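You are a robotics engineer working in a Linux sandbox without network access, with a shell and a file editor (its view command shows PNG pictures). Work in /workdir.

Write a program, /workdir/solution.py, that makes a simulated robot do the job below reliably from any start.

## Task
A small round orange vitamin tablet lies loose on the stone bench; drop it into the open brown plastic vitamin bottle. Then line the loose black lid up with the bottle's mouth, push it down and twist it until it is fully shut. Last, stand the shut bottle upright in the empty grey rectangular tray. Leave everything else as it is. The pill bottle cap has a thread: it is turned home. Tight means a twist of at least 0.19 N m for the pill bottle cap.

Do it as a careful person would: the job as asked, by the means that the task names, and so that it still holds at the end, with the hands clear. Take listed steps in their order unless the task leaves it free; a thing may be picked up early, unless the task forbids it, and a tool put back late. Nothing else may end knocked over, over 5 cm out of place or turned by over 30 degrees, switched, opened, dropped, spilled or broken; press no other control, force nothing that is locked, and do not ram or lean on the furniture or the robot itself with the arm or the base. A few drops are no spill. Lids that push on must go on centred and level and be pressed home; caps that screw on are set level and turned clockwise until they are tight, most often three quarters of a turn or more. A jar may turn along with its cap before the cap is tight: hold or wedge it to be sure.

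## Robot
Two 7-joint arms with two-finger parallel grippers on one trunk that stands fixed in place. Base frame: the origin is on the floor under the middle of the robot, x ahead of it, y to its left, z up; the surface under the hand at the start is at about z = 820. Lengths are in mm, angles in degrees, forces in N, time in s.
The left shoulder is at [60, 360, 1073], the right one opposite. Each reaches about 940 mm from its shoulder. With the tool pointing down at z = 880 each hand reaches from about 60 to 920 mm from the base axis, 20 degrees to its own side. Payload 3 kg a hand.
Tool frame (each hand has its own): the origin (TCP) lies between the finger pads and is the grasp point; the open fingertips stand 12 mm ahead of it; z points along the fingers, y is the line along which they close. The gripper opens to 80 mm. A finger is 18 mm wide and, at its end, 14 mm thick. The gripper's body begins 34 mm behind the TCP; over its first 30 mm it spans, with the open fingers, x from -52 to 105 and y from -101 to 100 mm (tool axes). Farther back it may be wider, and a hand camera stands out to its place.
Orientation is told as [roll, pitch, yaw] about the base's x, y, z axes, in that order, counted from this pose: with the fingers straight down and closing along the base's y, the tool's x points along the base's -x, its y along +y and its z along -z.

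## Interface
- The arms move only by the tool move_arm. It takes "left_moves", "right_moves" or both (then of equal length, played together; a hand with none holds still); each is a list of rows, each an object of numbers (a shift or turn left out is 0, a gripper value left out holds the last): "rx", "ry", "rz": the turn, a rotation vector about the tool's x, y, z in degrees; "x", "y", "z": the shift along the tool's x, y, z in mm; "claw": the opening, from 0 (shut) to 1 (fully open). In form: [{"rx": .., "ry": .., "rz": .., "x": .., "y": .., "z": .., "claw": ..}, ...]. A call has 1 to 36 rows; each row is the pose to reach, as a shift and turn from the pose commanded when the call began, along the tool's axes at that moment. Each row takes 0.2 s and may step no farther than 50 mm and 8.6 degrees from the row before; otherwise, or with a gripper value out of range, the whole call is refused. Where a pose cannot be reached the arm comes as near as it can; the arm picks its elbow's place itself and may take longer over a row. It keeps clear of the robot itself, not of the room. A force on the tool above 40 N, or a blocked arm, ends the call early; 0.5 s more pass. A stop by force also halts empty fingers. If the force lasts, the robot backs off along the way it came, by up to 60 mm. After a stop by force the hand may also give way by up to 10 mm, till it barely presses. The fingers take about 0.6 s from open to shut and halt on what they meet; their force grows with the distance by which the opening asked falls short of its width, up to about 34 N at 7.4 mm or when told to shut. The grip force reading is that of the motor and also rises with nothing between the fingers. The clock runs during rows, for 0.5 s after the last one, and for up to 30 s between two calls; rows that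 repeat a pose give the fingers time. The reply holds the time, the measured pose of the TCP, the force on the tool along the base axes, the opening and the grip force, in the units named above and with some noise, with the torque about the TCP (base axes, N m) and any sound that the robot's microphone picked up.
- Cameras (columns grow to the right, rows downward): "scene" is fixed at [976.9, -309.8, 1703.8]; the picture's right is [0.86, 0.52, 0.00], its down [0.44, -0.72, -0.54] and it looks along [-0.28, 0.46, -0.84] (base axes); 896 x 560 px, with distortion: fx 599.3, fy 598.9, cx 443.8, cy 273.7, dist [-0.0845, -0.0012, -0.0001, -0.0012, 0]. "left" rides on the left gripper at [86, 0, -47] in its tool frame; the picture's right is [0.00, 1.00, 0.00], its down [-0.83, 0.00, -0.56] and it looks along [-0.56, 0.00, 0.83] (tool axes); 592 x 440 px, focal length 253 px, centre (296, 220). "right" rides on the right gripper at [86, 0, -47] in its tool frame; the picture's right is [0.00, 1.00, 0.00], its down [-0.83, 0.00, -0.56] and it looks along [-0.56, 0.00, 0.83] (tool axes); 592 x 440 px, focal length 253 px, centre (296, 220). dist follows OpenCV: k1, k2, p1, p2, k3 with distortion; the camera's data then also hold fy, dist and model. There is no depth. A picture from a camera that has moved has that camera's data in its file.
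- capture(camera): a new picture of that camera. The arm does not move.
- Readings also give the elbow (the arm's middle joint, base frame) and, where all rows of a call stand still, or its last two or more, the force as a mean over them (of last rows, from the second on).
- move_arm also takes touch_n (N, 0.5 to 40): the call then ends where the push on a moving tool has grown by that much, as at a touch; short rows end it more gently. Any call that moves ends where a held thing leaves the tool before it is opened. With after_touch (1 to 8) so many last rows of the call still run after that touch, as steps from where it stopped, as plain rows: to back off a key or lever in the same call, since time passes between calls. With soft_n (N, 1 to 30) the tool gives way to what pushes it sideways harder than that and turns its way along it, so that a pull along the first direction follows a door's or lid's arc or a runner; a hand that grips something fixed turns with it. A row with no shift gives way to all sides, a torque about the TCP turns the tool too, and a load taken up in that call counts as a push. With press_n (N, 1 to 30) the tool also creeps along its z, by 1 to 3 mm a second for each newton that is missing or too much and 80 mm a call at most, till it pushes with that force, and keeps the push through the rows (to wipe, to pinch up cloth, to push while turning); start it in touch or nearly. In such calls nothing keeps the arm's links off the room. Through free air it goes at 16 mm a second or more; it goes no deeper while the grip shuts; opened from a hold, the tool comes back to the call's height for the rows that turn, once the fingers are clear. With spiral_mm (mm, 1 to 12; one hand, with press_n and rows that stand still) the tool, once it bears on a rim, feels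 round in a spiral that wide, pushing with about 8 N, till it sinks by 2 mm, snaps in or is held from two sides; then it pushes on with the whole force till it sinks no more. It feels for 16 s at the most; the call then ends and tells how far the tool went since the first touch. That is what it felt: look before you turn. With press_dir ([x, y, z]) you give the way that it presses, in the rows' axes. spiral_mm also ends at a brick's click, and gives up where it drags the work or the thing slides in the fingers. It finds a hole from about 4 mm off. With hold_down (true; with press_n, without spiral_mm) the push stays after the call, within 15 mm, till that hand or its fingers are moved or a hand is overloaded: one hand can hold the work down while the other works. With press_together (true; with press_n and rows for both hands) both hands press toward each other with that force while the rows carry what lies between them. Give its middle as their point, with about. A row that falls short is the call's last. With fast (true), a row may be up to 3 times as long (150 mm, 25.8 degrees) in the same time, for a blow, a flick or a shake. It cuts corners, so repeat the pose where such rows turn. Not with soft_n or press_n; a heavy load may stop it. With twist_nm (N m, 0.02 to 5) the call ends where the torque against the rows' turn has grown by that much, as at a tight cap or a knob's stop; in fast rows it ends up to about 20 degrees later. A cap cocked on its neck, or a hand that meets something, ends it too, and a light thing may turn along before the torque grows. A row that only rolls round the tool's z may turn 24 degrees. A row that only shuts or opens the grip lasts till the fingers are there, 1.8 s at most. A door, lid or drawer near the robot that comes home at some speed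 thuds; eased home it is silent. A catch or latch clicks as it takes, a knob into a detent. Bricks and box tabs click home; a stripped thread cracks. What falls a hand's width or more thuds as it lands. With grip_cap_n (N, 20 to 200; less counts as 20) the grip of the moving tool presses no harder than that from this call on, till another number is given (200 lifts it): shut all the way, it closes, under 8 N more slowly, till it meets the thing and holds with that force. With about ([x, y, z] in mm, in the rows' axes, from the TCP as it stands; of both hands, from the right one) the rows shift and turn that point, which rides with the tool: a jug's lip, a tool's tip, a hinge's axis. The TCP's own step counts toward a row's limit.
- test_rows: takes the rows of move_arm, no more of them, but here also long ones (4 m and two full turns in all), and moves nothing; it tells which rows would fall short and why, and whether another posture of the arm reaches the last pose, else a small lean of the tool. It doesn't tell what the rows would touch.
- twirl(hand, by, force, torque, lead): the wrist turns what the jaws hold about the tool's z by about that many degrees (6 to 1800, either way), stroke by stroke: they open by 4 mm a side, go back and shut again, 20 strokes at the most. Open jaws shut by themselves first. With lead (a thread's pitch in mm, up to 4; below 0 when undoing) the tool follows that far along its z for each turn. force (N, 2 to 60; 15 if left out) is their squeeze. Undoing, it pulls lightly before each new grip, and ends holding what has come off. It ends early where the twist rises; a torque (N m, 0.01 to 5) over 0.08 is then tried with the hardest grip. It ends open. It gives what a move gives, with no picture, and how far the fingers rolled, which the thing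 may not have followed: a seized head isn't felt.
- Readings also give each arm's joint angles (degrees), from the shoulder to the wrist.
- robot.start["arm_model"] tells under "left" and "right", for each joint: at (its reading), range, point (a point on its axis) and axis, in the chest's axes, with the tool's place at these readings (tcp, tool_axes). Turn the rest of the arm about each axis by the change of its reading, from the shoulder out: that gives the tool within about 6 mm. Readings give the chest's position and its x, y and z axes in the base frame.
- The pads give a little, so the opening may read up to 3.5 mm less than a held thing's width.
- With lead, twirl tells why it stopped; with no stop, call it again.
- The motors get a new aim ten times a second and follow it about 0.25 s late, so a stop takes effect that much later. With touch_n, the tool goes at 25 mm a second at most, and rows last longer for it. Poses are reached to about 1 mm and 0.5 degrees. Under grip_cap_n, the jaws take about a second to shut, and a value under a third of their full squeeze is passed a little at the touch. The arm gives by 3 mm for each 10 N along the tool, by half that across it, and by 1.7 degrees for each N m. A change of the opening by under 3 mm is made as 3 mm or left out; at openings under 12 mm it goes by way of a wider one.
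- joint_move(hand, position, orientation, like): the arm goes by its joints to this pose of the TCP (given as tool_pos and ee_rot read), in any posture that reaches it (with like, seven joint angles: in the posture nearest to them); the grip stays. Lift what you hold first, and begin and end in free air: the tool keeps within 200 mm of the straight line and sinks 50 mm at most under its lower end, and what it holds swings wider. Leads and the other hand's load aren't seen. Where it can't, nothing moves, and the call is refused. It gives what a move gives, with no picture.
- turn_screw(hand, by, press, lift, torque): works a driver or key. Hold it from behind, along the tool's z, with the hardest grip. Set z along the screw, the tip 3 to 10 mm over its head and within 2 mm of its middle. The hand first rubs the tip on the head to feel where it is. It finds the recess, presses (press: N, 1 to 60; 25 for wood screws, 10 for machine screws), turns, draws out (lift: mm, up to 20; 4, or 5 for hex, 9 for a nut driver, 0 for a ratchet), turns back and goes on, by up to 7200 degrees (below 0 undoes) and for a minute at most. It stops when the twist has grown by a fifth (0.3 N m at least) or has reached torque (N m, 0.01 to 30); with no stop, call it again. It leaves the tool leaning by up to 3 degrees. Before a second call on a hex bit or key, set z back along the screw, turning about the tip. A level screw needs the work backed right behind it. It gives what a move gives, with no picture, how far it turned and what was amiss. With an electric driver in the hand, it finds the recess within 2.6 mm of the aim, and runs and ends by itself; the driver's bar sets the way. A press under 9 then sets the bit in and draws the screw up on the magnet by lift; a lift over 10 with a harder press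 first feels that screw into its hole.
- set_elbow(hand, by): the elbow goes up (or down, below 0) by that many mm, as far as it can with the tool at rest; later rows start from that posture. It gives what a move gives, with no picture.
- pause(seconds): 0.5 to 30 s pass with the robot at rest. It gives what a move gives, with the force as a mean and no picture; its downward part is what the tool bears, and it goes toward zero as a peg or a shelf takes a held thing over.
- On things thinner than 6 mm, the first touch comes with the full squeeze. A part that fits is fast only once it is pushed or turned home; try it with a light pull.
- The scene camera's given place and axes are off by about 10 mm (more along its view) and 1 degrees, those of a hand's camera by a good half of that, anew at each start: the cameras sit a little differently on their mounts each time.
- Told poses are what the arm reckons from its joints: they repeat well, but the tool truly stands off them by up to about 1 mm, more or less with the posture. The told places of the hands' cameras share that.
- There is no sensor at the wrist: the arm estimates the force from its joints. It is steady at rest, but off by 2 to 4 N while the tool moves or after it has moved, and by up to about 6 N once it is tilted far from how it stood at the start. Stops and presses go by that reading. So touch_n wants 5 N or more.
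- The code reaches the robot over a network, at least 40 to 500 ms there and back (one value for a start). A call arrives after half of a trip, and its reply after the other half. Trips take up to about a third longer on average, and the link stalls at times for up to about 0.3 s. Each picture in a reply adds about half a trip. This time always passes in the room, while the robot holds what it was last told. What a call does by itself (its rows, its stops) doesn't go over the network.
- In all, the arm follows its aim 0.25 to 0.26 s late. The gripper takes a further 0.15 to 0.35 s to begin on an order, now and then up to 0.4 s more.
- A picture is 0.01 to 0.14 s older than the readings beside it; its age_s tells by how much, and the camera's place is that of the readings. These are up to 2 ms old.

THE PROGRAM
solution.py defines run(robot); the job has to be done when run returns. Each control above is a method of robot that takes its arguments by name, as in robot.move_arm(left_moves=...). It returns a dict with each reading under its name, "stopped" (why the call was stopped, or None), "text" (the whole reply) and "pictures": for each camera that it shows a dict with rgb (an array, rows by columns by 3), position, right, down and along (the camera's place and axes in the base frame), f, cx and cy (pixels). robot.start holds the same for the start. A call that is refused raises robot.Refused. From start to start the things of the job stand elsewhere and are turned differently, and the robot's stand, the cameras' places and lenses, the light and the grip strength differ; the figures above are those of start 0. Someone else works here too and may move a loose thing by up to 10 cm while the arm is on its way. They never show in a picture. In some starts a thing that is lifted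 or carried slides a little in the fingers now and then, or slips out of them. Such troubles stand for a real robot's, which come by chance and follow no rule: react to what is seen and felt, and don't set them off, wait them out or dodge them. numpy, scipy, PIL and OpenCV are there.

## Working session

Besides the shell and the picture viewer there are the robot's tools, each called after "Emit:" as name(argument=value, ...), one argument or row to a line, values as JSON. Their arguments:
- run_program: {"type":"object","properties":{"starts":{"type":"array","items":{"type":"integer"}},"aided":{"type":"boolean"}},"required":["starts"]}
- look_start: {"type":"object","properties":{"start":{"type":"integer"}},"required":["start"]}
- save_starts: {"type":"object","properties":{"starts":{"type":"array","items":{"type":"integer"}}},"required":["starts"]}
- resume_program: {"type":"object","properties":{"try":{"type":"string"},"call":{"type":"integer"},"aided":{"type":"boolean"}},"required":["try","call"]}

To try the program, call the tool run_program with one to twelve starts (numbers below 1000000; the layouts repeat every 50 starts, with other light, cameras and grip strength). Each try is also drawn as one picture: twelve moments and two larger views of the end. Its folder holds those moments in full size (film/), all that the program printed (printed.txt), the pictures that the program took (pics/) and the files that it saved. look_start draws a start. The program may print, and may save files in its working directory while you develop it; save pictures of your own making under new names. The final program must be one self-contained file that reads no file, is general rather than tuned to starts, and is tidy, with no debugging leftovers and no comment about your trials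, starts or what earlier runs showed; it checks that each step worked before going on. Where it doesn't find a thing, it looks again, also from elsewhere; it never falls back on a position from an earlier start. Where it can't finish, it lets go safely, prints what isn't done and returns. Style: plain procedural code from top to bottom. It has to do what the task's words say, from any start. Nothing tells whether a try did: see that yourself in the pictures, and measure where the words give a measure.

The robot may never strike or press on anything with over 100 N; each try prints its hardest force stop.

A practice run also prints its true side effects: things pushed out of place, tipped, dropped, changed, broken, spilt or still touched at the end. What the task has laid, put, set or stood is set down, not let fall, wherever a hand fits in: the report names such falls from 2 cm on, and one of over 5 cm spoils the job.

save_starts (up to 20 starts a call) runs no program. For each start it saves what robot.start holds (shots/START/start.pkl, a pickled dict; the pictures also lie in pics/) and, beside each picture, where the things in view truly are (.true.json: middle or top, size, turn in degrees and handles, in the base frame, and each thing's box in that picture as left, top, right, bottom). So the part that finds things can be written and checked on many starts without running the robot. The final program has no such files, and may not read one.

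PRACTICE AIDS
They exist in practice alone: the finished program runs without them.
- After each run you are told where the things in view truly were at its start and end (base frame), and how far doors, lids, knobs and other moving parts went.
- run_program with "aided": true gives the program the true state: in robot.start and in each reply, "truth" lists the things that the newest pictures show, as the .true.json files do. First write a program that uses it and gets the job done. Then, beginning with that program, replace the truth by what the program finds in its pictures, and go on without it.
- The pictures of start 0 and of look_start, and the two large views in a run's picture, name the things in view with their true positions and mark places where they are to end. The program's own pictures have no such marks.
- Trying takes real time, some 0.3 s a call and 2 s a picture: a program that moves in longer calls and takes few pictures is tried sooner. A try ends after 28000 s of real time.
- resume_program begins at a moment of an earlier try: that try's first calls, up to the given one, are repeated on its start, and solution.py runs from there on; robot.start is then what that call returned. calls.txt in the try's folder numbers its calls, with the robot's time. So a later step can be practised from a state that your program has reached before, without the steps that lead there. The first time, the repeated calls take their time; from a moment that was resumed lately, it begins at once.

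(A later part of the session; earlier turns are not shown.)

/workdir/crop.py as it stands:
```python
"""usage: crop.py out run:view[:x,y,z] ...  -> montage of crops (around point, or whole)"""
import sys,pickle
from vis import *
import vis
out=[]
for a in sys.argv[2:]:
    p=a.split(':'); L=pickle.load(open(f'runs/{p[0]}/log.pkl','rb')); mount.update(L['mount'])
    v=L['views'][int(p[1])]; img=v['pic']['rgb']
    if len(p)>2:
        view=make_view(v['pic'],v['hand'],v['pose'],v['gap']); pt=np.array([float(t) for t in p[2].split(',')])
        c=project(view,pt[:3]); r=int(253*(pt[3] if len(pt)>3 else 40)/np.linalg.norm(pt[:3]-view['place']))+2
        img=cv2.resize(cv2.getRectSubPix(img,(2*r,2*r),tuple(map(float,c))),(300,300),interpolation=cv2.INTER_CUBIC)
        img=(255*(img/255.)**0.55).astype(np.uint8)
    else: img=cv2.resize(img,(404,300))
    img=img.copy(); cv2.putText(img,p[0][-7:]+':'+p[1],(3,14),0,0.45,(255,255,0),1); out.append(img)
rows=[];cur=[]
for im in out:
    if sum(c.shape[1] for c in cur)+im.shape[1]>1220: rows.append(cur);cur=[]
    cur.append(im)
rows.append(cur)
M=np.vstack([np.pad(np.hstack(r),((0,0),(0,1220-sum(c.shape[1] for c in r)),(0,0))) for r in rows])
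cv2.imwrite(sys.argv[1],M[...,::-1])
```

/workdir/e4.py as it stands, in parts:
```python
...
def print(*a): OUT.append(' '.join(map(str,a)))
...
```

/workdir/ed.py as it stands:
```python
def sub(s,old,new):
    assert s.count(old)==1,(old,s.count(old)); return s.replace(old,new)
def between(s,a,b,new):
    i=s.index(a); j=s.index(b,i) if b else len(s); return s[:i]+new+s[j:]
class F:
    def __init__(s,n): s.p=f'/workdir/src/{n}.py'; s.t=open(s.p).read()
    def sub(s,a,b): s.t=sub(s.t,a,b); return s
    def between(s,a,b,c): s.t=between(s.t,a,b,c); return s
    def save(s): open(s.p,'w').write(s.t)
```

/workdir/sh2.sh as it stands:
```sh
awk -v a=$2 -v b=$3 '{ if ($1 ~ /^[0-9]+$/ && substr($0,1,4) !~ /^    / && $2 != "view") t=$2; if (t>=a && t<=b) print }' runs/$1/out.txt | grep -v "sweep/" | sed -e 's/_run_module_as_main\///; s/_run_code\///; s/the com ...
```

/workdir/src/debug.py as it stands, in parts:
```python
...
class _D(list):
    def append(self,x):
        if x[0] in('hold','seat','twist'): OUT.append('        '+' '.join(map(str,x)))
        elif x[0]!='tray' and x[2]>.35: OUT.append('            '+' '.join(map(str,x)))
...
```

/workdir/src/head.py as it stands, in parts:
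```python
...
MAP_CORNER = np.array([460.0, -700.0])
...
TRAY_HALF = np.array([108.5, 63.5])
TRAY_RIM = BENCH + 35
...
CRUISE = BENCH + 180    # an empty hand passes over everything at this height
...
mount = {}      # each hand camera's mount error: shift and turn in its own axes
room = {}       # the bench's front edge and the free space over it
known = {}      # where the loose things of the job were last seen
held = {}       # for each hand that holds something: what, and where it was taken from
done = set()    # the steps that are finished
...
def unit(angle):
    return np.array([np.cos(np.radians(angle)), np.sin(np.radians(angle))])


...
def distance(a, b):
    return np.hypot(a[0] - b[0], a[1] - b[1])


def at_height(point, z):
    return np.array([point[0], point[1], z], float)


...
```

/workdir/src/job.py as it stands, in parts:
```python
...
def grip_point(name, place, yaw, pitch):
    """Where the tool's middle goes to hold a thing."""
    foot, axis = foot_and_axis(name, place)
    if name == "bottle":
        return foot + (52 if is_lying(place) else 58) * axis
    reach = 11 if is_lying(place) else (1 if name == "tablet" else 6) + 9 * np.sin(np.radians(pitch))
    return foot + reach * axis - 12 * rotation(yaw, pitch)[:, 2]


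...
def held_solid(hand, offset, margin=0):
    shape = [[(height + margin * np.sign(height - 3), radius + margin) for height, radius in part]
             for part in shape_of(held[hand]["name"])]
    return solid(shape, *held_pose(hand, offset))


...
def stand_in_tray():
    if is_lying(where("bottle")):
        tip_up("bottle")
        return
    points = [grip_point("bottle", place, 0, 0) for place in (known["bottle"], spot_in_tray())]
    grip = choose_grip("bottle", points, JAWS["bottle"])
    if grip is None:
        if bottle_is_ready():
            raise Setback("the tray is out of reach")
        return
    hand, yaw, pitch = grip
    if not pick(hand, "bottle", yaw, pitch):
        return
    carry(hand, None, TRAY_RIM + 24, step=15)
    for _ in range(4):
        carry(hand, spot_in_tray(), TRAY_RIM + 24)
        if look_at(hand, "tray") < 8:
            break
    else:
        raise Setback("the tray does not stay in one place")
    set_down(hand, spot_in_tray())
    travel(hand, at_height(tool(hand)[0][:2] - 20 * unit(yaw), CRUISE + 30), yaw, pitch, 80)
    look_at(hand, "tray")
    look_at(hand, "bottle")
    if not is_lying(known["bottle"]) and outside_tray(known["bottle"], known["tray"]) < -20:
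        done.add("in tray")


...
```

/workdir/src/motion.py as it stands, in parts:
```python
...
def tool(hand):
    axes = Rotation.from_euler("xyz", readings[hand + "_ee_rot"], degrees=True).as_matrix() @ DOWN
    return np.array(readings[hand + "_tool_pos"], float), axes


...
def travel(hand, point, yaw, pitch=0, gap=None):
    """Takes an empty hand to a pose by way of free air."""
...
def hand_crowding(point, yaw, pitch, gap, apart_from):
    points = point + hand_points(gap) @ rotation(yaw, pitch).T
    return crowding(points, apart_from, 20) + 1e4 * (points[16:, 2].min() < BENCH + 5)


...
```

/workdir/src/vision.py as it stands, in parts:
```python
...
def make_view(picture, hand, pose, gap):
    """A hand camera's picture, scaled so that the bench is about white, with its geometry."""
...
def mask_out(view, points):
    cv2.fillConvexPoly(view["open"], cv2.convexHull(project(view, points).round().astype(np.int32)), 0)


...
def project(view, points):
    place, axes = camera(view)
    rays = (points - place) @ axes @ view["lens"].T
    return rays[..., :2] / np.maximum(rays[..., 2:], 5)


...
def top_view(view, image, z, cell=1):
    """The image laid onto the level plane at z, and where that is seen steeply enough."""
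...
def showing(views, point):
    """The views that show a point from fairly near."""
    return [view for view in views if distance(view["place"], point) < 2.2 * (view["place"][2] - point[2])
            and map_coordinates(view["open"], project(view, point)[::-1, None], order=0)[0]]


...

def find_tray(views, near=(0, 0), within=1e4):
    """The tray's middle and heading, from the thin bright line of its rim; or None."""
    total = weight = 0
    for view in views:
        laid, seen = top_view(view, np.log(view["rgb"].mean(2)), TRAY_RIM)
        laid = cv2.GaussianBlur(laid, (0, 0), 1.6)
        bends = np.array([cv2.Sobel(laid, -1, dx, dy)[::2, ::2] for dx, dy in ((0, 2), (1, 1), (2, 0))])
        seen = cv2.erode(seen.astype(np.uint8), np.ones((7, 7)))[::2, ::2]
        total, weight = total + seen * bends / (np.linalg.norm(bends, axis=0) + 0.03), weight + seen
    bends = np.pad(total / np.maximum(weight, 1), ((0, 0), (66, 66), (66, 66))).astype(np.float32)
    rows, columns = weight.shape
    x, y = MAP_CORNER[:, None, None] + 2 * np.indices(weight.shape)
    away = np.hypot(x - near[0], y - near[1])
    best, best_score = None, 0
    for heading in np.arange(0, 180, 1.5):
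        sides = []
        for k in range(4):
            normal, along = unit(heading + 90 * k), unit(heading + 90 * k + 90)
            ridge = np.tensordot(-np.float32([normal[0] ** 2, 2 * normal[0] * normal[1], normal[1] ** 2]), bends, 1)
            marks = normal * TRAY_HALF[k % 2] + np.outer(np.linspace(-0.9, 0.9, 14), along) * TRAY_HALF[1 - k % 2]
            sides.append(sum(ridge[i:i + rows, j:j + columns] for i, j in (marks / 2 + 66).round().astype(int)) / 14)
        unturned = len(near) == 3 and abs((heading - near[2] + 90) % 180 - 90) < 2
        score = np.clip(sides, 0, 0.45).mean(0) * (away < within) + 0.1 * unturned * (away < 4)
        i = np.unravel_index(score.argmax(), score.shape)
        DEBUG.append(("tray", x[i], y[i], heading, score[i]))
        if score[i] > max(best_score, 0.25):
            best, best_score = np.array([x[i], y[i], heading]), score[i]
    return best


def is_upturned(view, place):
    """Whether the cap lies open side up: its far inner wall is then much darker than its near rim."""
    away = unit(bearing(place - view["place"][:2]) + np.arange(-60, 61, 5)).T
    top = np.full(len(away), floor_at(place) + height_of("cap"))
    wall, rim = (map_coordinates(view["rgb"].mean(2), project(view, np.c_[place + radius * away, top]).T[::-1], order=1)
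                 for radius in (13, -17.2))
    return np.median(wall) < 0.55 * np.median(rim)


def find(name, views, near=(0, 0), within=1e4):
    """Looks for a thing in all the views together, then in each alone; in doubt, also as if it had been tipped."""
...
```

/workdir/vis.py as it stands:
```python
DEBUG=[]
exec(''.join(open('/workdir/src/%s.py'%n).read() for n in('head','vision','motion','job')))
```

```bash
cd /workdir && sh sh2.sh 025_start61 48 63 190 | grep -v " view [0-9]* \(left\|right\)$" | grep -v "^            "; grep -B3 "slipped" runs/025_start61/out.txt | cut -c1-200 | sed -n 1,10p; echo; sh sh2.sh 025_start105 200 460 150 | grep -v " view [0-9]* \(left\|right\)$" | grep -v "^            " | grep -v "park/\|withdraw\|find tablet\|home_in/travel" | sed 's/ q\[.*\] / /' | head -70
```

```text
 28   48.8 pick/home_in/travel l [789.8, 183.2, 999.9] [10.  0.] w64.1 g0.0 q[10 42  5 67 -3 71 25] 
 29   50.4 pick/home_in/travel l [776.9, 109.3, 999.6] [-3. -0.] w64.1 g0.0 q[14 45  8 62 -6 73 19] 
 30   51.5 pick/home_in/travel l [776.7, 109.3, 990.6] [-3. -0.] w64.1 g0.0 q[14 45  8 63 -6 72 19] 
        find bottle in 1 -> [776.7 109.4]
 32   53.5 pick/home_in/travel l [776.4, 109.9, 935.1] [-3.  0.] w64.1 g0.1 q[15 47  7 68 -6 65 19] 
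        find bottle in 1 -> [777.  109.2]
 34   57.3 shift/pick/close_on l [777.0, 108.9, 879.0] [-3. -0.] w64.1 g0.0 q[15 52  7 69 -6 60 19] 
 35   59.5 close_on/grasp/set_jaws l [777.0, 109.0, 879.1] [-3. -0.] w42.0 g21.0 q[15 52  7 69 -6 60 19] 
 36   61.7 bottle_is_ready/shift/carry l [777.8, 108.7, 897.2] [-3.  0.] w29.8 g20.7 q[15 50  7 68 -6 62 19] 
>>> Setback: the bottle slipped out of the fingers
 34   57.3 shift/pick/close_on l [777.0, 108.9, 879.0] [-3. -0.] F[-0.5, 0.5, 0.2] w64.1 g0.0 q[15 52  7 69 -6 60 19] 
 35   59.5 close_on/grasp/set_jaws l [777.0, 109.0, 879.1] [-3. -0.] F[-1.2, 1.2, 3.1] w42.0 g21.0 q[15 52  7 69 -6 60 19] 
 36   61.7 bottle_is_ready/shift/carry l [777.8, 108.7, 897.2] [-3.  0.] F[-1.2, 1.0, 3.8] w29.8 g20.7 q[15 50  7 68 -6 62 19] 
>>> Setback: the bottle slipped out of the fingers
--
 69  121.2 close_on/grasp/set_jaws l [780.2, 108.6, 877.9] [-3.  0.] F[1.0, 0.9, 0.0] w41.0 g21.1 q[15 52  7 67 -6 61 19] 
 70  122.5 bottle_is_ready/shift/carry l [780.4, 108.5, 893.1] [-3.  0.] F[0.0, 0.0, -3.0] w41.0 g20.7 q[15 51  7 67 -6 62 19] 
 71  124.8 bottle_is_ready/shift/carry l [725.5, 24.7, 897.4] [-3.  0.] F[-0.9, 0.6, 7.0] w29.5 g20.6 q[21 46  8 75 -6 59 27] 
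>>> Setback: the bottle slipped out of the fingers
--

112  202.3 stand_in_tray/pick/close_on l [629.5, -106.8, 878.0] [-25.  -0.] w64.2 g0.0 
113  204.7 close_on/grasp/set_jaws l [629.6, -106.8, 878.2] [-25.  -0.] w42.4 g17.5 
114  206.2 stand_in_tray/carry l [629.9, -106.5, 934.8] [-25.  -0.] w24.2 g0.0 ['stopped in row 4 (left hand): the held
>>> Setback: the bottle slipped out of the fingers
        find tray in 10 -> [668. 256. 141.]
        find bottle in 10 -> [630.7 -99.6]
        find bottle in 1 -> [630.9 -98.8]
        find bottle in 1 -> [631.2 -98.9]
145  258.4 stand_in_tray/pick/close_on l [631.2, -99.2, 878.4] [-24.   0.] w64.0 g0.1 
146  260.6 close_on/grasp/set_jaws l [631.2, -99.2, 878.5] [-24.   0.] w42.4 g17.5 
147  262.5 stand_in_tray/carry l [631.6, -98.3, 937.8] [-24.   0.] w37.2 g0.0 ['stopped in row 5 (left hand): the held 
>>> Setback: the bottle slipped out of the fingers
        find tray in 10 -> [668. 256. 141.]
        find bottle in 10 -> [ 634.1 -167.6  249. ]
        find bottle in 1 -> [ 634.  -167.8  248.8]
        find bottle in 1 -> [ 634.  -168.1  248.6]
177  321.4 tip_up/pick/close_on r [629.2, -180.0, 877.8] [69.  4.] w63.7 g0.2 
178  323.7 tip_up/pick/close_on r [630.6, -177.3, 842.5] [69.  4.] w63.7 g0.1 
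179  325.8 close_on/grasp/set_jaws r [630.7, -177.7, 841.7] [69.  4.] w41.6 g18.1 
180  327.5 stand_in_tray/tip_up r [630.4, -177.8, 888.3] [69.  4.] w36.1 g0.2 ['stopped in row 4 (right hand): the held
>>> Setback: the bottle slipped out of the fingers
        find tray in 10 -> [668. 256. 141.]
        find bottle in 10 -> [ 626.6 -195.   237.7]
        find bottle in 1 -> [ 626.3 -195.4  238.4]
        find bottle in 1 -> [ 626.5 -195.2  238.2]
212  387.4 tip_up/pick/close_on r [619.5, -205.8, 877.1] [58.  4.] w64.0 g0.0 
213  389.7 tip_up/pick/close_on r [621.6, -204.0, 842.3] [58.  4.] w64.0 g0.1 
214  391.7 close_on/grasp/set_jaws r [621.7, -204.1, 842.3] [58.  4.] w41.3 g17.3 
215  393.3 stand_in_tray/tip_up r [621.6, -203.5, 888.0] [58.  4.] w41.3 g19.9 
216  397.2 stand_in_tray/tip_up r [627.4, -208.9, 888.0] [-55.  -0.] w41.3 g19.1 
217  400.3 stand_in_tray/tip_up r [627.0, -208.5, 887.6] [-55. -81.] w41.3 g19.8 
218  401.5 tip_up/set_down/carry r [627.4, -209.0, 881.4] [-55. -81.] w41.3 g19.6 
219  403.6 tip_up/set_down/carry r [627.4, -209.0, 873.2] [-55. -81.] w41.3 g19.6 ["stopped in row 7 (right hand): the 
220  404.9 set_down/let_go/set_jaws r [627.4, -209.1, 873.3] [-55. -81.] w51.2 g0.2 
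221  406.3 tip_up/set_down/let_go r [627.3, -208.8, 868.0] [-55. -81.] w51.2 g0.0 
222  408.0 set_down/let_go/set_jaws r [627.3, -208.9, 868.0] [-55. -81.] w64.2 g0.0 
        find bottle in 1 -> [ 626.5 -213.6]
        find bottle in 1 -> [ 626.6 -213.5]
232  428.0 stand_in_tray/pick/close_on l [626.5, -214.6, 877.9] [-27.   8.] w64.0 g0.0 
233  430.1 close_on/grasp/set_jaws l [626.5, -214.6, 878.0] [-27.   8.] w41.1 g18.7 
234  431.7 stand_in_tray/carry l [626.3, -214.3, 937.0] [-27.   8.] w41.1 g18.9 
235  436.4 stand_in_tray/carry l [668.2, 256.1, 935.3] [-27.   8.] w41.1 g18.7 
        find tray in 1 -> [686. 244. 141.]
237  438.3 stand_in_tray/carry l [685.6, 243.5, 937.2] [-27.   8.] w41.1 g18.0 
        find tray in 1 -> [684. 246. 141.]
239  441.9 stand_in_tray/set_down/carry l [684.6, 246.0, 890.2] [-27.   8.] w41.1 g18.4 
240  443.4 stand_in_tray/set_down/carry l [685.4, 245.8, 888.0] [-27.   8.] w41.1 g18.3 ["stopped in row 4 (left hand):
241  444.7 set_down/let_go/set_jaws l [685.4, 245.8, 888.0] [-27.   8.] w51.2 g0.0 
242  446.2 stand_in_tray/set_down/let_go l [684.7, 246.0, 882.9] [-27.   8.] w51.2 g0.0 
243  447.6 set_down/let_go/set_jaws l [684.7, 246.0, 882.9] [-27.   8.] w64.2 g0.0 
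246  451.8 stand_in_tray/travel l [661.3, 258.7, 1030.1] [-27.   8.] w80.1 g0.1 
        find tray in 1 -> [684.  244.  142.5]
        find bottle in 1 -> [678.9 249.3]
>>> The shut bottle stands in the tray with the tablet in it.
```

```bash
cd /workdir && cat > t12.py <<'E'
import glob,pickle,time,sys
from vis import *
import vis
np.set_printoptions(precision=2,suppress=True)
ims=[]
for r in sys.argv[1:]:
    L=pickle.load(open(f'runs/{r}/log.pkl','rb')); mount.update(L['mount']); room.update(L['room'])
    n=0
    for i,v in enumerate(L['views']):
        if 'stand_in_tray' in v['tag'] and v['tag'][-2]=='look_at' and v['tag'][-3]=='stand_in_tray':
            if v['held'] and n: continue
            n+=1
            known.clear(); known.update(v['known']); held.clear(); held.update(v['held']); done.clear(); done.update(v['done'])
            view=make_view(v['pic'],v['hand'],v['pose'],v['gap'])
            vis.tool=lambda h: v['pose']
            if held: mask_out(view,np.vstack(held_solid(v['hand'],held[v['hand']]['offset'],1.5)))
            t0=L['views'][10]['known']['tray']
            DEBUG.clear(); find_tray([view],t0[:2],140); best=max(DEBUG,key=lambda d:d[4])
            DEBUG.clear(); find_tray([view],t0[:2],5); near=max(DEBUG,key=lambda d:d[4])
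            print(r,i,bool(held),t0,'best',np.array(best[1:]),'near',np.array(near[1:]))
            im=v['pic']['rgb'].copy(); im[view['open']==0]//=2
            c=np.array([at_height(t0[:2]+a*TRAY_HALF[0]*unit(t0[2])+b*TRAY_HALF[1]*unit(t0[2]+90),TRAY_RIM) for a,b in((1,1),(1,-1),(-1,-1),(-1,1))])
            for p in project(view,np.vstack([np.linspace(c[k],c[k-1],15) for k in range(4)])): cv2.circle(im,tuple(map(int,p)),2,(255,0,0),-1)
            ims.append(im)
            if not held: break
cv2.imwrite('v/a.png',np.vstack([np.hstack(ims[i:i+2]) for i in range(0,len(ims),2)])[...,::-1])
E
python3 t12.py 025_start65 025_start105
```

```text
025_start65 32 True [762. 274. 171.] best [780.   272.   169.5    0.22] near [762.   276.   171.     0.15]
025_start65 73 False [762. 274. 171.] best [778.   272.   171.     0.36] near [762.   276.   171.     0.34]
025_start105 64 True [668. 256. 141.] best [686.   244.   141.     0.33] near [670.   258.   139.5    0.22]
025_start105 66 False [668. 256. 141.] best [686.   242.   141.     0.37] near [670.   256.   141.     0.35]
```

View /workdir/v/a.png

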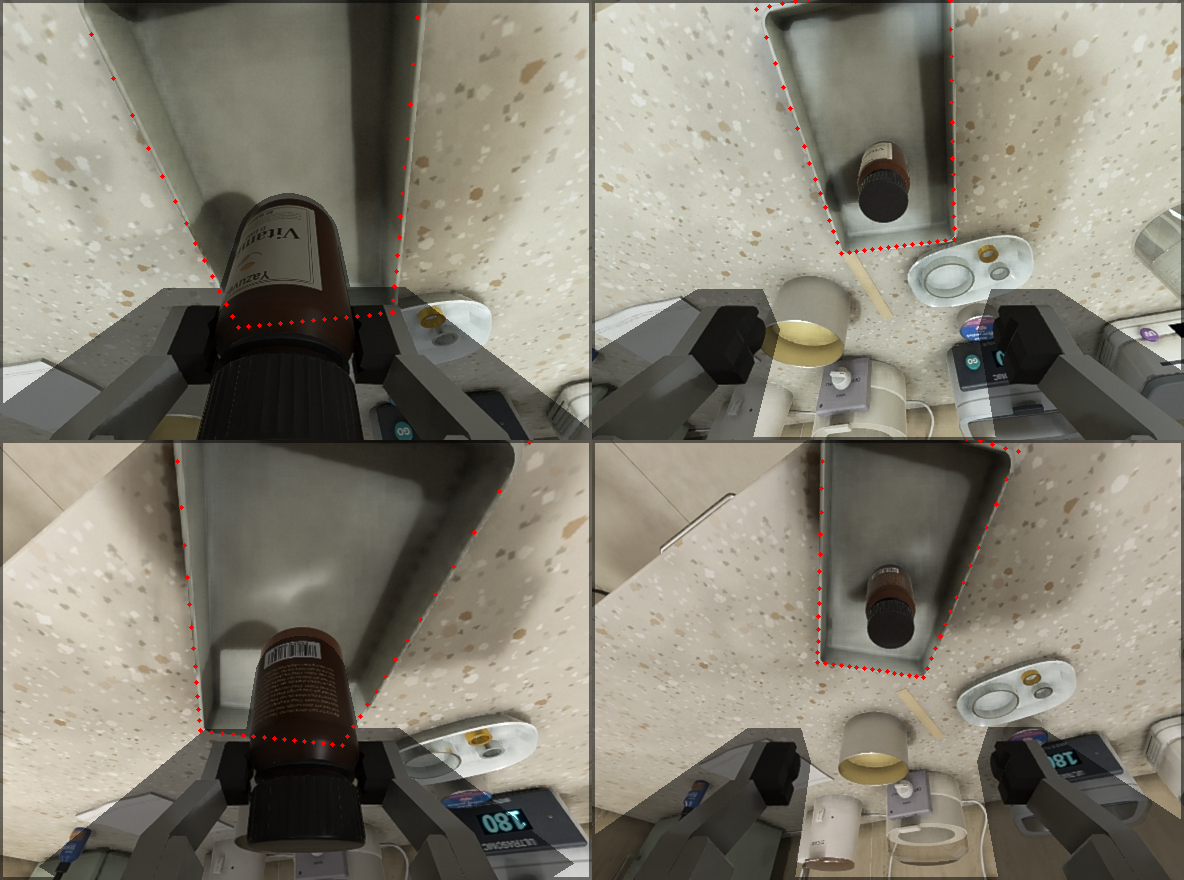

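```bash
cd /workdir && python3 - <<'E'
from ed import *
v=F('vision')
v.between('def find_tray(','def is_upturned','''def along_rim(layer, heading, side):
    """For each place of the tray's middle, the mean of a map of 2 mm cells along one of the tray's four sides."""
    rows, columns = layer.shape
    layer = np.pad(layer.astype(np.float32), 66)
    marks = (unit(heading + 90 * side) * TRAY_HALF[side % 2]
             + np.outer(np.linspace(-0.9, 0.9, 14), unit(heading + 90 * side + 90)) * TRAY_HALF[1 - side % 2])
    return sum(layer[i:i + rows, j:j + columns] for i, j in (marks / 2 + 66).round().astype(int)) / len(marks)


def find_tray(views, near, within):
    """The tray's middle and heading, from the thin bright line of its rim; or None."""
    total = weight = 0
    for view in views:
        laid, seen = top_view(view, np.log(view["rgb"].mean(2)), TRAY_RIM)
        laid = cv2.GaussianBlur(laid, (0, 0), 1.6)
        bends = np.array([cv2.Sobel(laid, -1, dx, dy)[::2, ::2] for dx, dy in ((0, 2), (1, 1), (2, 0))])
        seen = cv2.erode(seen.astype(np.uint8), np.ones((7, 7)))[::2, ::2]
        total, weight = total + seen * bends / (np.linalg.norm(bends, axis=0) + 0.03), weight + seen
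    bends = total / np.maximum(weight, 1)
    cells = MAP_CORNER[:, None, None] + 2 * np.indices(weight.shape)
    away = distance(cells, near)
    best, best_score = None, 0.25
    for heading in np.arange(0, 180, 1.5):
        ridges = [np.tensordot(-np.float32([x * x, 2 * x * y, y * y]), bends, 1)
                  for x, y in (unit(heading), unit(heading + 90))]
        score = np.clip([along_rim(ridges[side % 2], heading, side) for side in range(4)], 0, 0.45).mean(0)
        if len(near) == 3 and abs((heading - near[2] + 90) % 180 - 90) < 2:
            # Where the tray was before, the hidden part of its rim does not count against it.
            shown = np.mean([along_rim(weight > 0, heading, side) for side in range(4)], 0)
            score[away < 4] /= np.maximum(shown[away < 4], 0.3)
        i, j = np.unravel_index((score * (away < within)).argmax(), score.shape)
        DEBUG.append(("tray", *cells[:, i, j], heading, score[i, j]))
        if score[i, j] > best_score:
            best, best_score = np.append(cells[:, i, j], heading), score[i, j]
    return best


''')
v.sub('''    return [view for view in views if distance(view["place"], point) < 2.2 * (view["place"][2] - point[2])
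''','''    return [view for view in views if distance(view["place"], point) < max(2.2 * (view["place"][2] - point[2]), 230)
''')
v.save()
m=F('motion')
m.sub("BENCH + 5)","BENCH + 2)").save()
j=F('job')
j.sub("reach = 11 if is_lying","reach = 12 if is_lying")
j.sub('''    travel(hand, at_height(tool(hand)[0][:2] - 20 * unit(yaw), CRUISE + 30), yaw, pitch, 80)
''','''    travel(hand, at_height(known["bottle"][:2] - (70 + 3 * pitch) * unit(yaw), CRUISE + 40), yaw, pitch, 80)
''')
j.save()
E
sed -i 's/find_tray(\[view\],t0\[:2\],140)/find_tray([view],t0,140)/' t12.py; python3 t12.py 025_start65 025_start105 025_start61 020_start69 013_start55 013_start56
cat > t13.py <<'E'
import pickle,sys
from vis import *
import vis
np.set_printoptions(precision=1,suppress=True)
for a in sys.argv[1:]:
    r,i,name=a.split(':')
    L=pickle.load(open(f'runs/{r}/log.pkl','rb')); mount.update(L['mount']); room.update(L['room']); v=L['views'][int(i)]
    known.clear(); known.update(v['known']); done.clear(); done.update(v['done'])
    view=make_view(v['pic'],v['hand'],v['pose'],v['gap']); DEBUG.clear()
    print(a,known[name],'->',find(name,[view],known[name],140),[d[1:4] for d in DEBUG if d[2]>.3][:6])
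E
python3 t13.py 025_start100:11:bottle 025_start100:23:bottle 025_start104:11:bottle; python3 crop.py v/a.png 025_start100:11 025_start100:23 025_start104:11
```

```text
025_start65 32 True [762. 274. 171.] best [762.   276.   171.     0.41] near [762.   276.   171.     0.15]
025_start65 73 False [762. 274. 171.] best [762.   276.   171.     0.46] near [762.   276.   171.     0.34]
025_start105 64 True [668. 256. 141.] best [670.   258.   139.5    0.55] near [670.   258.   139.5    0.22]
025_start105 66 False [668. 256. 141.] best [670.   256.   141.     0.47] near [670.   256.   141.     0.35]
025_start61 64 True [694.  410.    4.5] best [696.   410.     4.5    0.42] near [696.   410.     4.5    0.17]
025_start61 65 False [694.  410.    4.5] best [694.   410.     4.5    0.45] near [694.   410.     4.5    0.45]
020_start69 30 True [656. 250. 174.] best [656.   252.   174.     0.56] near [656.   252.   174.     0.24]
020_start69 31 False [656. 250. 174.] best [656.   250.   174.     0.45] near [656.   250.   174.     0.45]
013_start55 26 True [668. 256. 141.] best [670.   256.   141.     0.63] near [670.  256.  141.    0.3]
013_start55 30 False [668. 256. 141.] best [670.   256.   141.     0.51] near [670.   256.   141.     0.42]
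013_start56 28 True [696. 218.  21.] best [694.   216.    21.     0.52] near [694.   216.    21.     0.32]
013_start56 30 False [696. 218.  21.] best [696.   218.    21.     0.45] near [696.   218.    21.     0.45]
025_start100:11:bottle [841.3  39.7] -> [882.7 -12.1] [(array([882.7, -12.1]), np.float64(0.86), np.float64(0.54))]
025_start100:23:bottle [883.3 -11.9] -> [884.1 -11.9] [(array([884.1, -11.9]), np.float64(0.6), np.float64(0.75)), (array([884.1, -11.9]), np.float64(0.6), np.float64(0.75))]
025_start104:11:bottle [ 584.2 -113.5] -> None [(array([ 641.4, -173.7]), np.float64(0.37), np.float64(0.44)), (array([ 685.1, -177.9,  161.6]), np.float64(0.34), np.float64(0.66)), (array([ 656.4, -178.7,  168.5]), np.float64(0.33), np.float64(0.44))]
```

View /workdir/v/a.png

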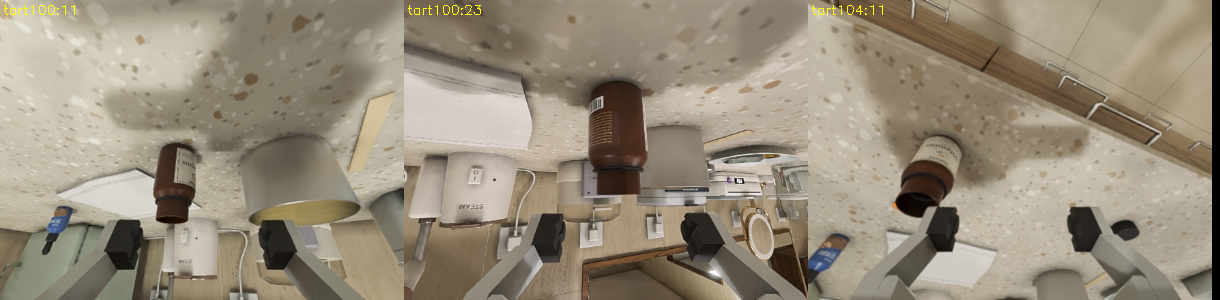

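```bash
cd /workdir && python3 - <<'E'
import glob,re,numpy as np
res={}
for f in sorted(glob.glob('runs/013*/out.txt')+glob.glob('runs/020*/out.txt')+glob.glob('runs/025*/out.txt')):
    c=[];view=None
    for l in open(f):
        m=re.match(r' *\d+ view (\d+)',l)
        if m: view=m.group(1)
        m=re.match(r' {12}(\w+) \[(.*?)\] (\S+) (\S+) (\d+)',l)
        if m: c.append((m.group(1),np.array(m.group(2).split(),float),float(m.group(3)),float(m.group(4))))
        m=re.match(r' {8}find (\w+) in (\d+) -> (.*)',l)
        if m:
            if m.group(3)!='None' and m.group(1)!='tray':
                p=np.array(m.group(3).strip('[] ').split(),float)
                good=[x for x in c if len(x[1])==len(p) and np.hypot(*(x[1]-p)[:2])<1]
                bad=[x[2] for x in c if np.hypot(*(x[1][:2]-p[:2]))>25]
                if good:
                    g=max(good,key=lambda x:x[2]); res.setdefault((m.group(1),int(m.group(2))>1),[]).append((g[2],g[3],max(bad,default=0),f[5:-8],view))
            c=[]
for k,v in res.items():
    print(k,len(v),'lowest share',sorted(v)[:5]); print('    lowest colour',sorted(v,key=lambda x:x[1])[:3]); print('    best false',sorted(v,key=lambda x:-x[2])[:3])
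E
```

```text
('bottle', True) 68 lowest share [(0.59, 0.39, 0, '020_start61', '102'), (0.63, 0.5, 0, '020_start65', '67'), (0.65, 0.23, 0, '025_start105', '47'), (0.66, 0.23, 0, '025_start105', '59'), (0.72, 0.23, 0, '020_start65', '42')]
    lowest colour [(0.73, 0.21, 0, '020_start64', '35'), (0.72, 0.23, 0, '020_start65', '42'), (0.65, 0.23, 0, '025_start105', '47')]
    best false [(0.91, 0.61, 0, '013_start50', '9'), (0.81, 0.59, 0, '013_start51', '9'), (0.87, 0.57, 0, '013_start52', '9')]
('cap', True) 50 lowest share [(0.7, 0.74, 0.44, '020_start67', '9'), (0.93, 0.86, 0, '013_start53', '21'), (0.94, 0.86, 0, '013_start53', '9'), (0.94, 0.87, 0.38, '020_start59', '9'), (0.95, 0.86, 0, '025_start103', '9')]
    lowest colour [(0.7, 0.74, 0.44, '020_start67', '9'), (0.99, 0.82, 0, '013_start57', '9'), (0.96, 0.82, 0, '013_start57', '35')]
    best false [(0.95, 0.87, 0.5, '020_start59', '30'), (0.97, 0.88, 0.49, '025_start104', '72'), (0.98, 0.89, 0.47, '025_start104', '96')]
('tablet', True) 40 lowest share [(0.95, 0.64, 0, '020_start59', '9'), (0.96, 0.57, 0, '025_start100', '21'), (0.96, 0.71, 0, '020_start67', '9'), (0.97, 0.57, 0, '025_start100', '33'), (0.97, 0.57, 0, '025_start100', '81')]
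    lowest colour [(1.0, 0.46, 0, '020_start66', '9'), (0.98, 0.5, 0, '025_start65', '9'), (0.98, 0.51, 0, '020_start65', '9')]
    best false [(1.0, 0.57, 0.43, '013_start55', '9'), (1.0, 0.61, 0.43, '025_start104', '9'), (1.0, 0.62, 0.43, '025_start104', '21')]
('bottle', False) 355 lowest share [(0.37, 0.69, 0, '020_start65', '69'), (0.49, 0.11, 0, '025_start102', '21'), (0.49, 0.13, 0, '025_start101', '21'), (0.5, 0.52, 0, '020_start64', '10'), (0.51, 0.13, 0, '013_start51', '20')]
    lowest colour [(0.62, 0.1, 0, '020_start60', '30'), (0.56, 0.11, 0, '020_start64', '40'), (0.49, 0.11, 0, '025_start102', '21')]
    best false [(0.96, 0.36, 0.48, '020_start65', '70'), (0.8, 0.61, 0, '013_start50', '10'), (0.77, 0.61, 0, '013_start50', '11')]
('tablet', False) 58 lowest share [(0.86, 0.8, 0, '025_start65', '14'), (0.9, 0.79, 0, '020_start65', '12'), (0.91, 0.87, 0, '020_start67', '12'), (0.91, 0.88, 0, '020_start58', '13'), (0.93, 0.81, 0, '020_start60', '12')]
    lowest colour [(1.0, 0.78, 0, '025_start101', '10'), (0.9, 0.79, 0, '020_start65', '12'), (1.0, 0.79, 0, '025_start105', '10')]
    best false [(0.95, 0.84, 0, '013_start50', '12'), (0.97, 0.88, 0, '013_start50', '13'), (1.0, 0.82, 0, '013_start51', '10')]
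('cap', False) 92 lowest share [(0.88, 1.0, 0, '025_start65', '21'), (0.9, 0.97, 0, '013_start53', '30'), (0.9, 0.98, 0, '020_start59', '32'), (0.91, 1.0, 0, '020_start65', '23'), (0.92, 0.99, 0, '020_start68', '22')]
    lowest colour [(1.0, 0.92, 0.56, '025_start104', '74'), (1.0, 0.92, 0.64, '025_start104', '86'), (1.0, 0.94, 0, '020_start59', '31')]
    best false [(1.0, 0.92, 0.64, '025_start104', '86'), (1.0, 0.98, 0.62, '025_start104', '61'), (1.0, 0.92, 0.56, '025_start104', '74')]
```

```bash
cd /workdir && sed -n '/view 67 /,/view 72 /p' runs/020_start65/out.txt | cut -c1-130 | head -60; python3 crop.py v/a.png 025_start102:21 025_start101:21 020_start64:10
```

```text
242 view 67 right
        find tray in 10 -> [762. 274. 171.]
            bottle [ 786.8 -104.4  -12.5] 0.63 0.5 7
            bottle [ 785.8 -101.8  150.9] 0.39 0.48 7
            bottle [ 786.3 -102.7  171.2] 0.44 0.49 7
            bottle [ 786.6 -103.6  343.5] 0.53 0.5 7
            bottle [ 786.3 -106.7  340.8] 0.41 0.5 7
        find bottle in 10 -> [ 786.8 -104.4  -12.5]
243  453.8 pick/home_in/travel r [796.7, -107.5, 998.7] [-13.  -0.] F[0.4, 1.5, 0.6] w63.7 g0.0 q[17 51  3 51 -2 78 32] 
244  455.1 pick/home_in/travel r [796.6, -107.2, 932.8] [-13.  -0.] F[0.4, 0.9, -0.1] w63.7 g0.0 q[17 53  3 57 -2 70 32] 
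245 view 68 right
            bottle [ 787.  -103.8  -12.5] 0.51 0.68 1
            bottle [ 786.5 -102.6  171.6] 0.42 0.66 1
            bottle [ 787.  -103.8  -12.5] 0.51 0.68 1
            bottle [ 786.1 -103.3  -12.9] 0.47 0.68 1
            bottle [770.2 -99.5 -13.4] 0.37 0.58 1
        find bottle in 1 -> [ 787.  -103.8  -12.5]
246  459.7 pick/home_in/travel r [797.0, -105.6, 877.4] [-12.  -0.] F[-1.5, 0.7, 1.7] w63.7 g0.1 q[18 57  3 58 -3 65 32] 
247 view 69 right
            bottle [ 787.  -103.4  -13.1] 0.36 0.69 1
            bottle [ 787.  -103.4  -13.1] 0.37 0.69 1
        find bottle in 1 -> [ 787.  -103.4  -13.1]
248  466.4 tip_up/pick/close_on r [797.3, -105.7, 841.9] [-13.  -0.] F[-0.3, 1.7, 2.2] w63.7 g0.0 q[17 60  3 58 -2 62 33] 
249  468.8 close_on/grasp/set_jaws r [797.2, -105.8, 842.1] [-13.  -0.] F[-0.4, 2.0, 2.2] w41.4 g17.0 q[17 60  3 58 -2 62 33] 
250  471.5 _run_code/stand_in_tray/tip_up r [797.0, -105.8, 888.1] [-13.  -0.] F[-0.4, 1.0, -0.6] w41.4 g16.9 q[17 56  3 59 -2 65 
251  475.8 _run_code/stand_in_tray/tip_up r [739.9, -95.7, 888.2] [120.  -0.] F[-1.0, 0.9, -0.1] w41.4 g15.6 q[  3  47  25  80 -22
252  477.0 _run_code/stand_in_tray/tip_up r [739.4, -94.8, 887.7] [121.  -0.] F[-0.6, 1.0, -0.6] w41.4 g16.8 q[  3  47  25  80 -22
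253  479.4 tip_up/set_down/carry r [739.8, -95.3, 850.5] [121.   0.] F[-1.6, 0.5, 0.4] w41.4 g16.6 q[  3  50  24  81 -23  54 -88] 
254  481.8 tip_up/set_down/carry r [740.4, -95.3, 842.3] [121.  -0.] F[-1.5, 0.2, 1.7] w41.4 g16.8 q[  4  51  24  79 -23  54 -88] 
255  483.3 tip_up/set_down/set_jaws r [740.4, -95.4, 842.3] [121.  -0.] F[-1.6, 0.4, 2.2] w63.5 g0.1 q[  4  51  24  79 -23  54 -88
256  484.8 set_down/withdraw/back_off r [739.9, -95.4, 886.9] [121.  -0.] F[-1.1, 1.0, 0.5] w63.5 g0.1 q[  3  47  25  80 -22  58 -
257  486.2 tip_up/set_down/withdraw r [739.8, -95.9, 947.2] [121.   0.] F[1.0, -0.1, 1.1] w63.5 g0.2 q[  2  42  27  79 -20  63 -90
258  487.5 home_in/park/travel r [740.1, -96.3, 999.5] [121.   0.] F[-1.8, 1.5, 1.4] w63.5 g0.1 q[  2  40  28  75 -18  69 -91] 
259  491.7 home_in/park/travel r [480.2, -378.8, 1122.1] [ 0. -0.] F[0.3, 1.8, 2.5] w79.5 g0.1 q[-18 -25  13 136   6  69  -8] 
260  495.4 pick/home_in/travel l [732.3, -79.7, 999.9] [-59.  12.] F[-1.3, -0.3, -0.3] w63.8 g0.0 q[ 22  48  16  61  -8  61 -24] 
261  496.8 pick/home_in/travel l [732.1, -80.0, 930.0] [-60.  12.] F[-2.1, -0.7, 0.8] w63.8 g0.1 q[ 22  52  16  65  -8  54 -24] 
262 view 70 left
            bottle [ 746.3 -106.5  119.7] 0.96 0.36 1
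            bottle [ 746.6 -107.9  300.3] 0.43 0.35 1
            bottle [ 760. -130.  124.] 0.37 0.46 1
            bottle [ 760.2 -130.7  300.5] 0.48 0.47 1
            bottle [ 767.2 -141.7  301.6] 0.36 0.51 1
        find bottle in 1 -> [ 746.3 -106.5  119.7]
263  500.9 pick/home_in/travel l [736.9, -91.5, 877.6] [-59.  12.] F[-1.6, -1.8, 1.0] w63.8 g0.0 q[ 24  59  15  60  -9  52 -23] 
264 view 71 left
            bottle [ 746.6 -106.3  120.2] 0.73 0.17 1
            bottle [ 746.6 -106.2  120.3] 0.72 0.17 1
            bottle [ 746.8 -108.1  299.3] 0.38 0.17 1
            bottle [ 746.6 -106.2  480.3] 0.72 0.17 1
            bottle [ 746.3 -106.4  119.6] 0.77 0.17 1
        find bottle in 1 -> [ 746.3 -106.4  119.6]
265  503.8 tip_up/pick/close_on l [736.8, -90.1, 876.7] [-59.  14.] F[-1.5, -2.5, 0.1] w63.8 g0.0 q[ 23  57  16  64  -9  48 -24] 
266  506.2 tip_up/pick/close_on l [741.0, -97.5, 841.7] [-60.  14.] F[-1.8, -2.0, 1.0] w63.8 g0.1 q[ 24  63  15  59  -9  47 -24] 
267  508.8 close_on/grasp/set_jaws l [741.7, -97.3, 841.8] [-60.  14.] F[-2.1, -1.5, 1.2] w41.8 g16.6 q[ 24  63  15  58  -9  47 -2
268  510.4 _run_code/stand_in_tray/tip_up l [741.3, -97.5, 888.0] [-59.  14.] F[-0.6, -0.9, 0.0] w41.6 g16.9 q[ 24  58  16  60  -9
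269  515.0 _run_code/stand_in_tray/tip_up l [710.9, -71.6, 888.4] [66.  0.] F[-2.4, -2.2, 1.0] w41.6 g16.5 q[38 57 -8 57  8 67 97]
270  517.7 _run_code/stand_in_tray/tip_up l [710.1, -71.7, 887.2] [ 67. -71.] F[-2.9, -1.9, 0.4] w41.6 g17.0 q[ 7 68 25 57 50 74 6
271  518.9 tip_up/set_down/carry l [709.5, -72.1, 881.2] [ 67. -71.] F[-2.6, -1.2, -0.5] w41.6 g16.8 q[ 7 69 25 57 50 74 62] 
272  521.0 tip_up/set_down/carry l [709.7, -72.2, 873.3] [ 67. -71.] F[-4.8, -1.6, 0.9] w41.6 g17.1 q[ 7 70 25 56 50 74 63] ["stop
273  522.5 tip_up/set_down/set_jaws l [709.7, -72.2, 873.3] [ 67. -71.] F[-4.9, -1.4, 0.4] w63.7 g0.2 q[ 7 70 25 56 50 74 63] 
```

View /workdir/v/a.png

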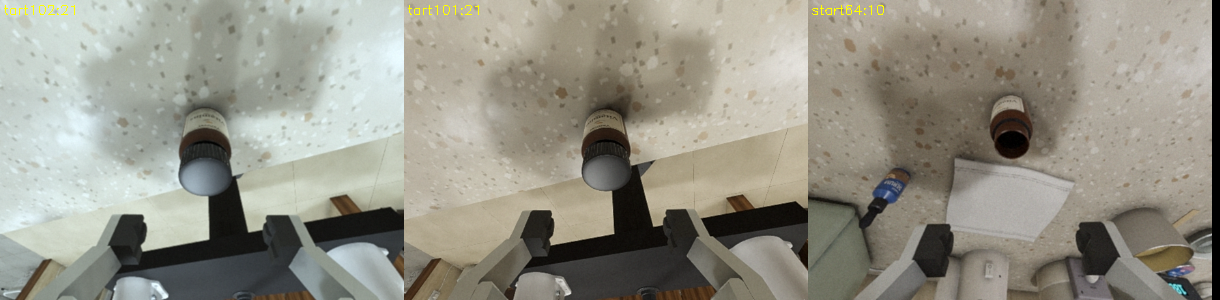

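```bash
cd /workdir && python3 - <<'E'
import pickle,glob,os
args=[]
for f in sorted(glob.glob('runs/025*/log.pkl')+glob.glob('runs/020*/log.pkl')):
    L=pickle.load(open(f,'rb'))
    for i,v in enumerate(L['views']):
        if v['tag'][-2]=='drop_tablet':
            b=v['known']['bottle']; args.append(f"{f[5:-8]}:{i}:{b[0]},{b[1]},900,25")
os.system('python3 crop.py v/a.png '+' '.join(args[:12]))
E
```

```text
(no output)
```

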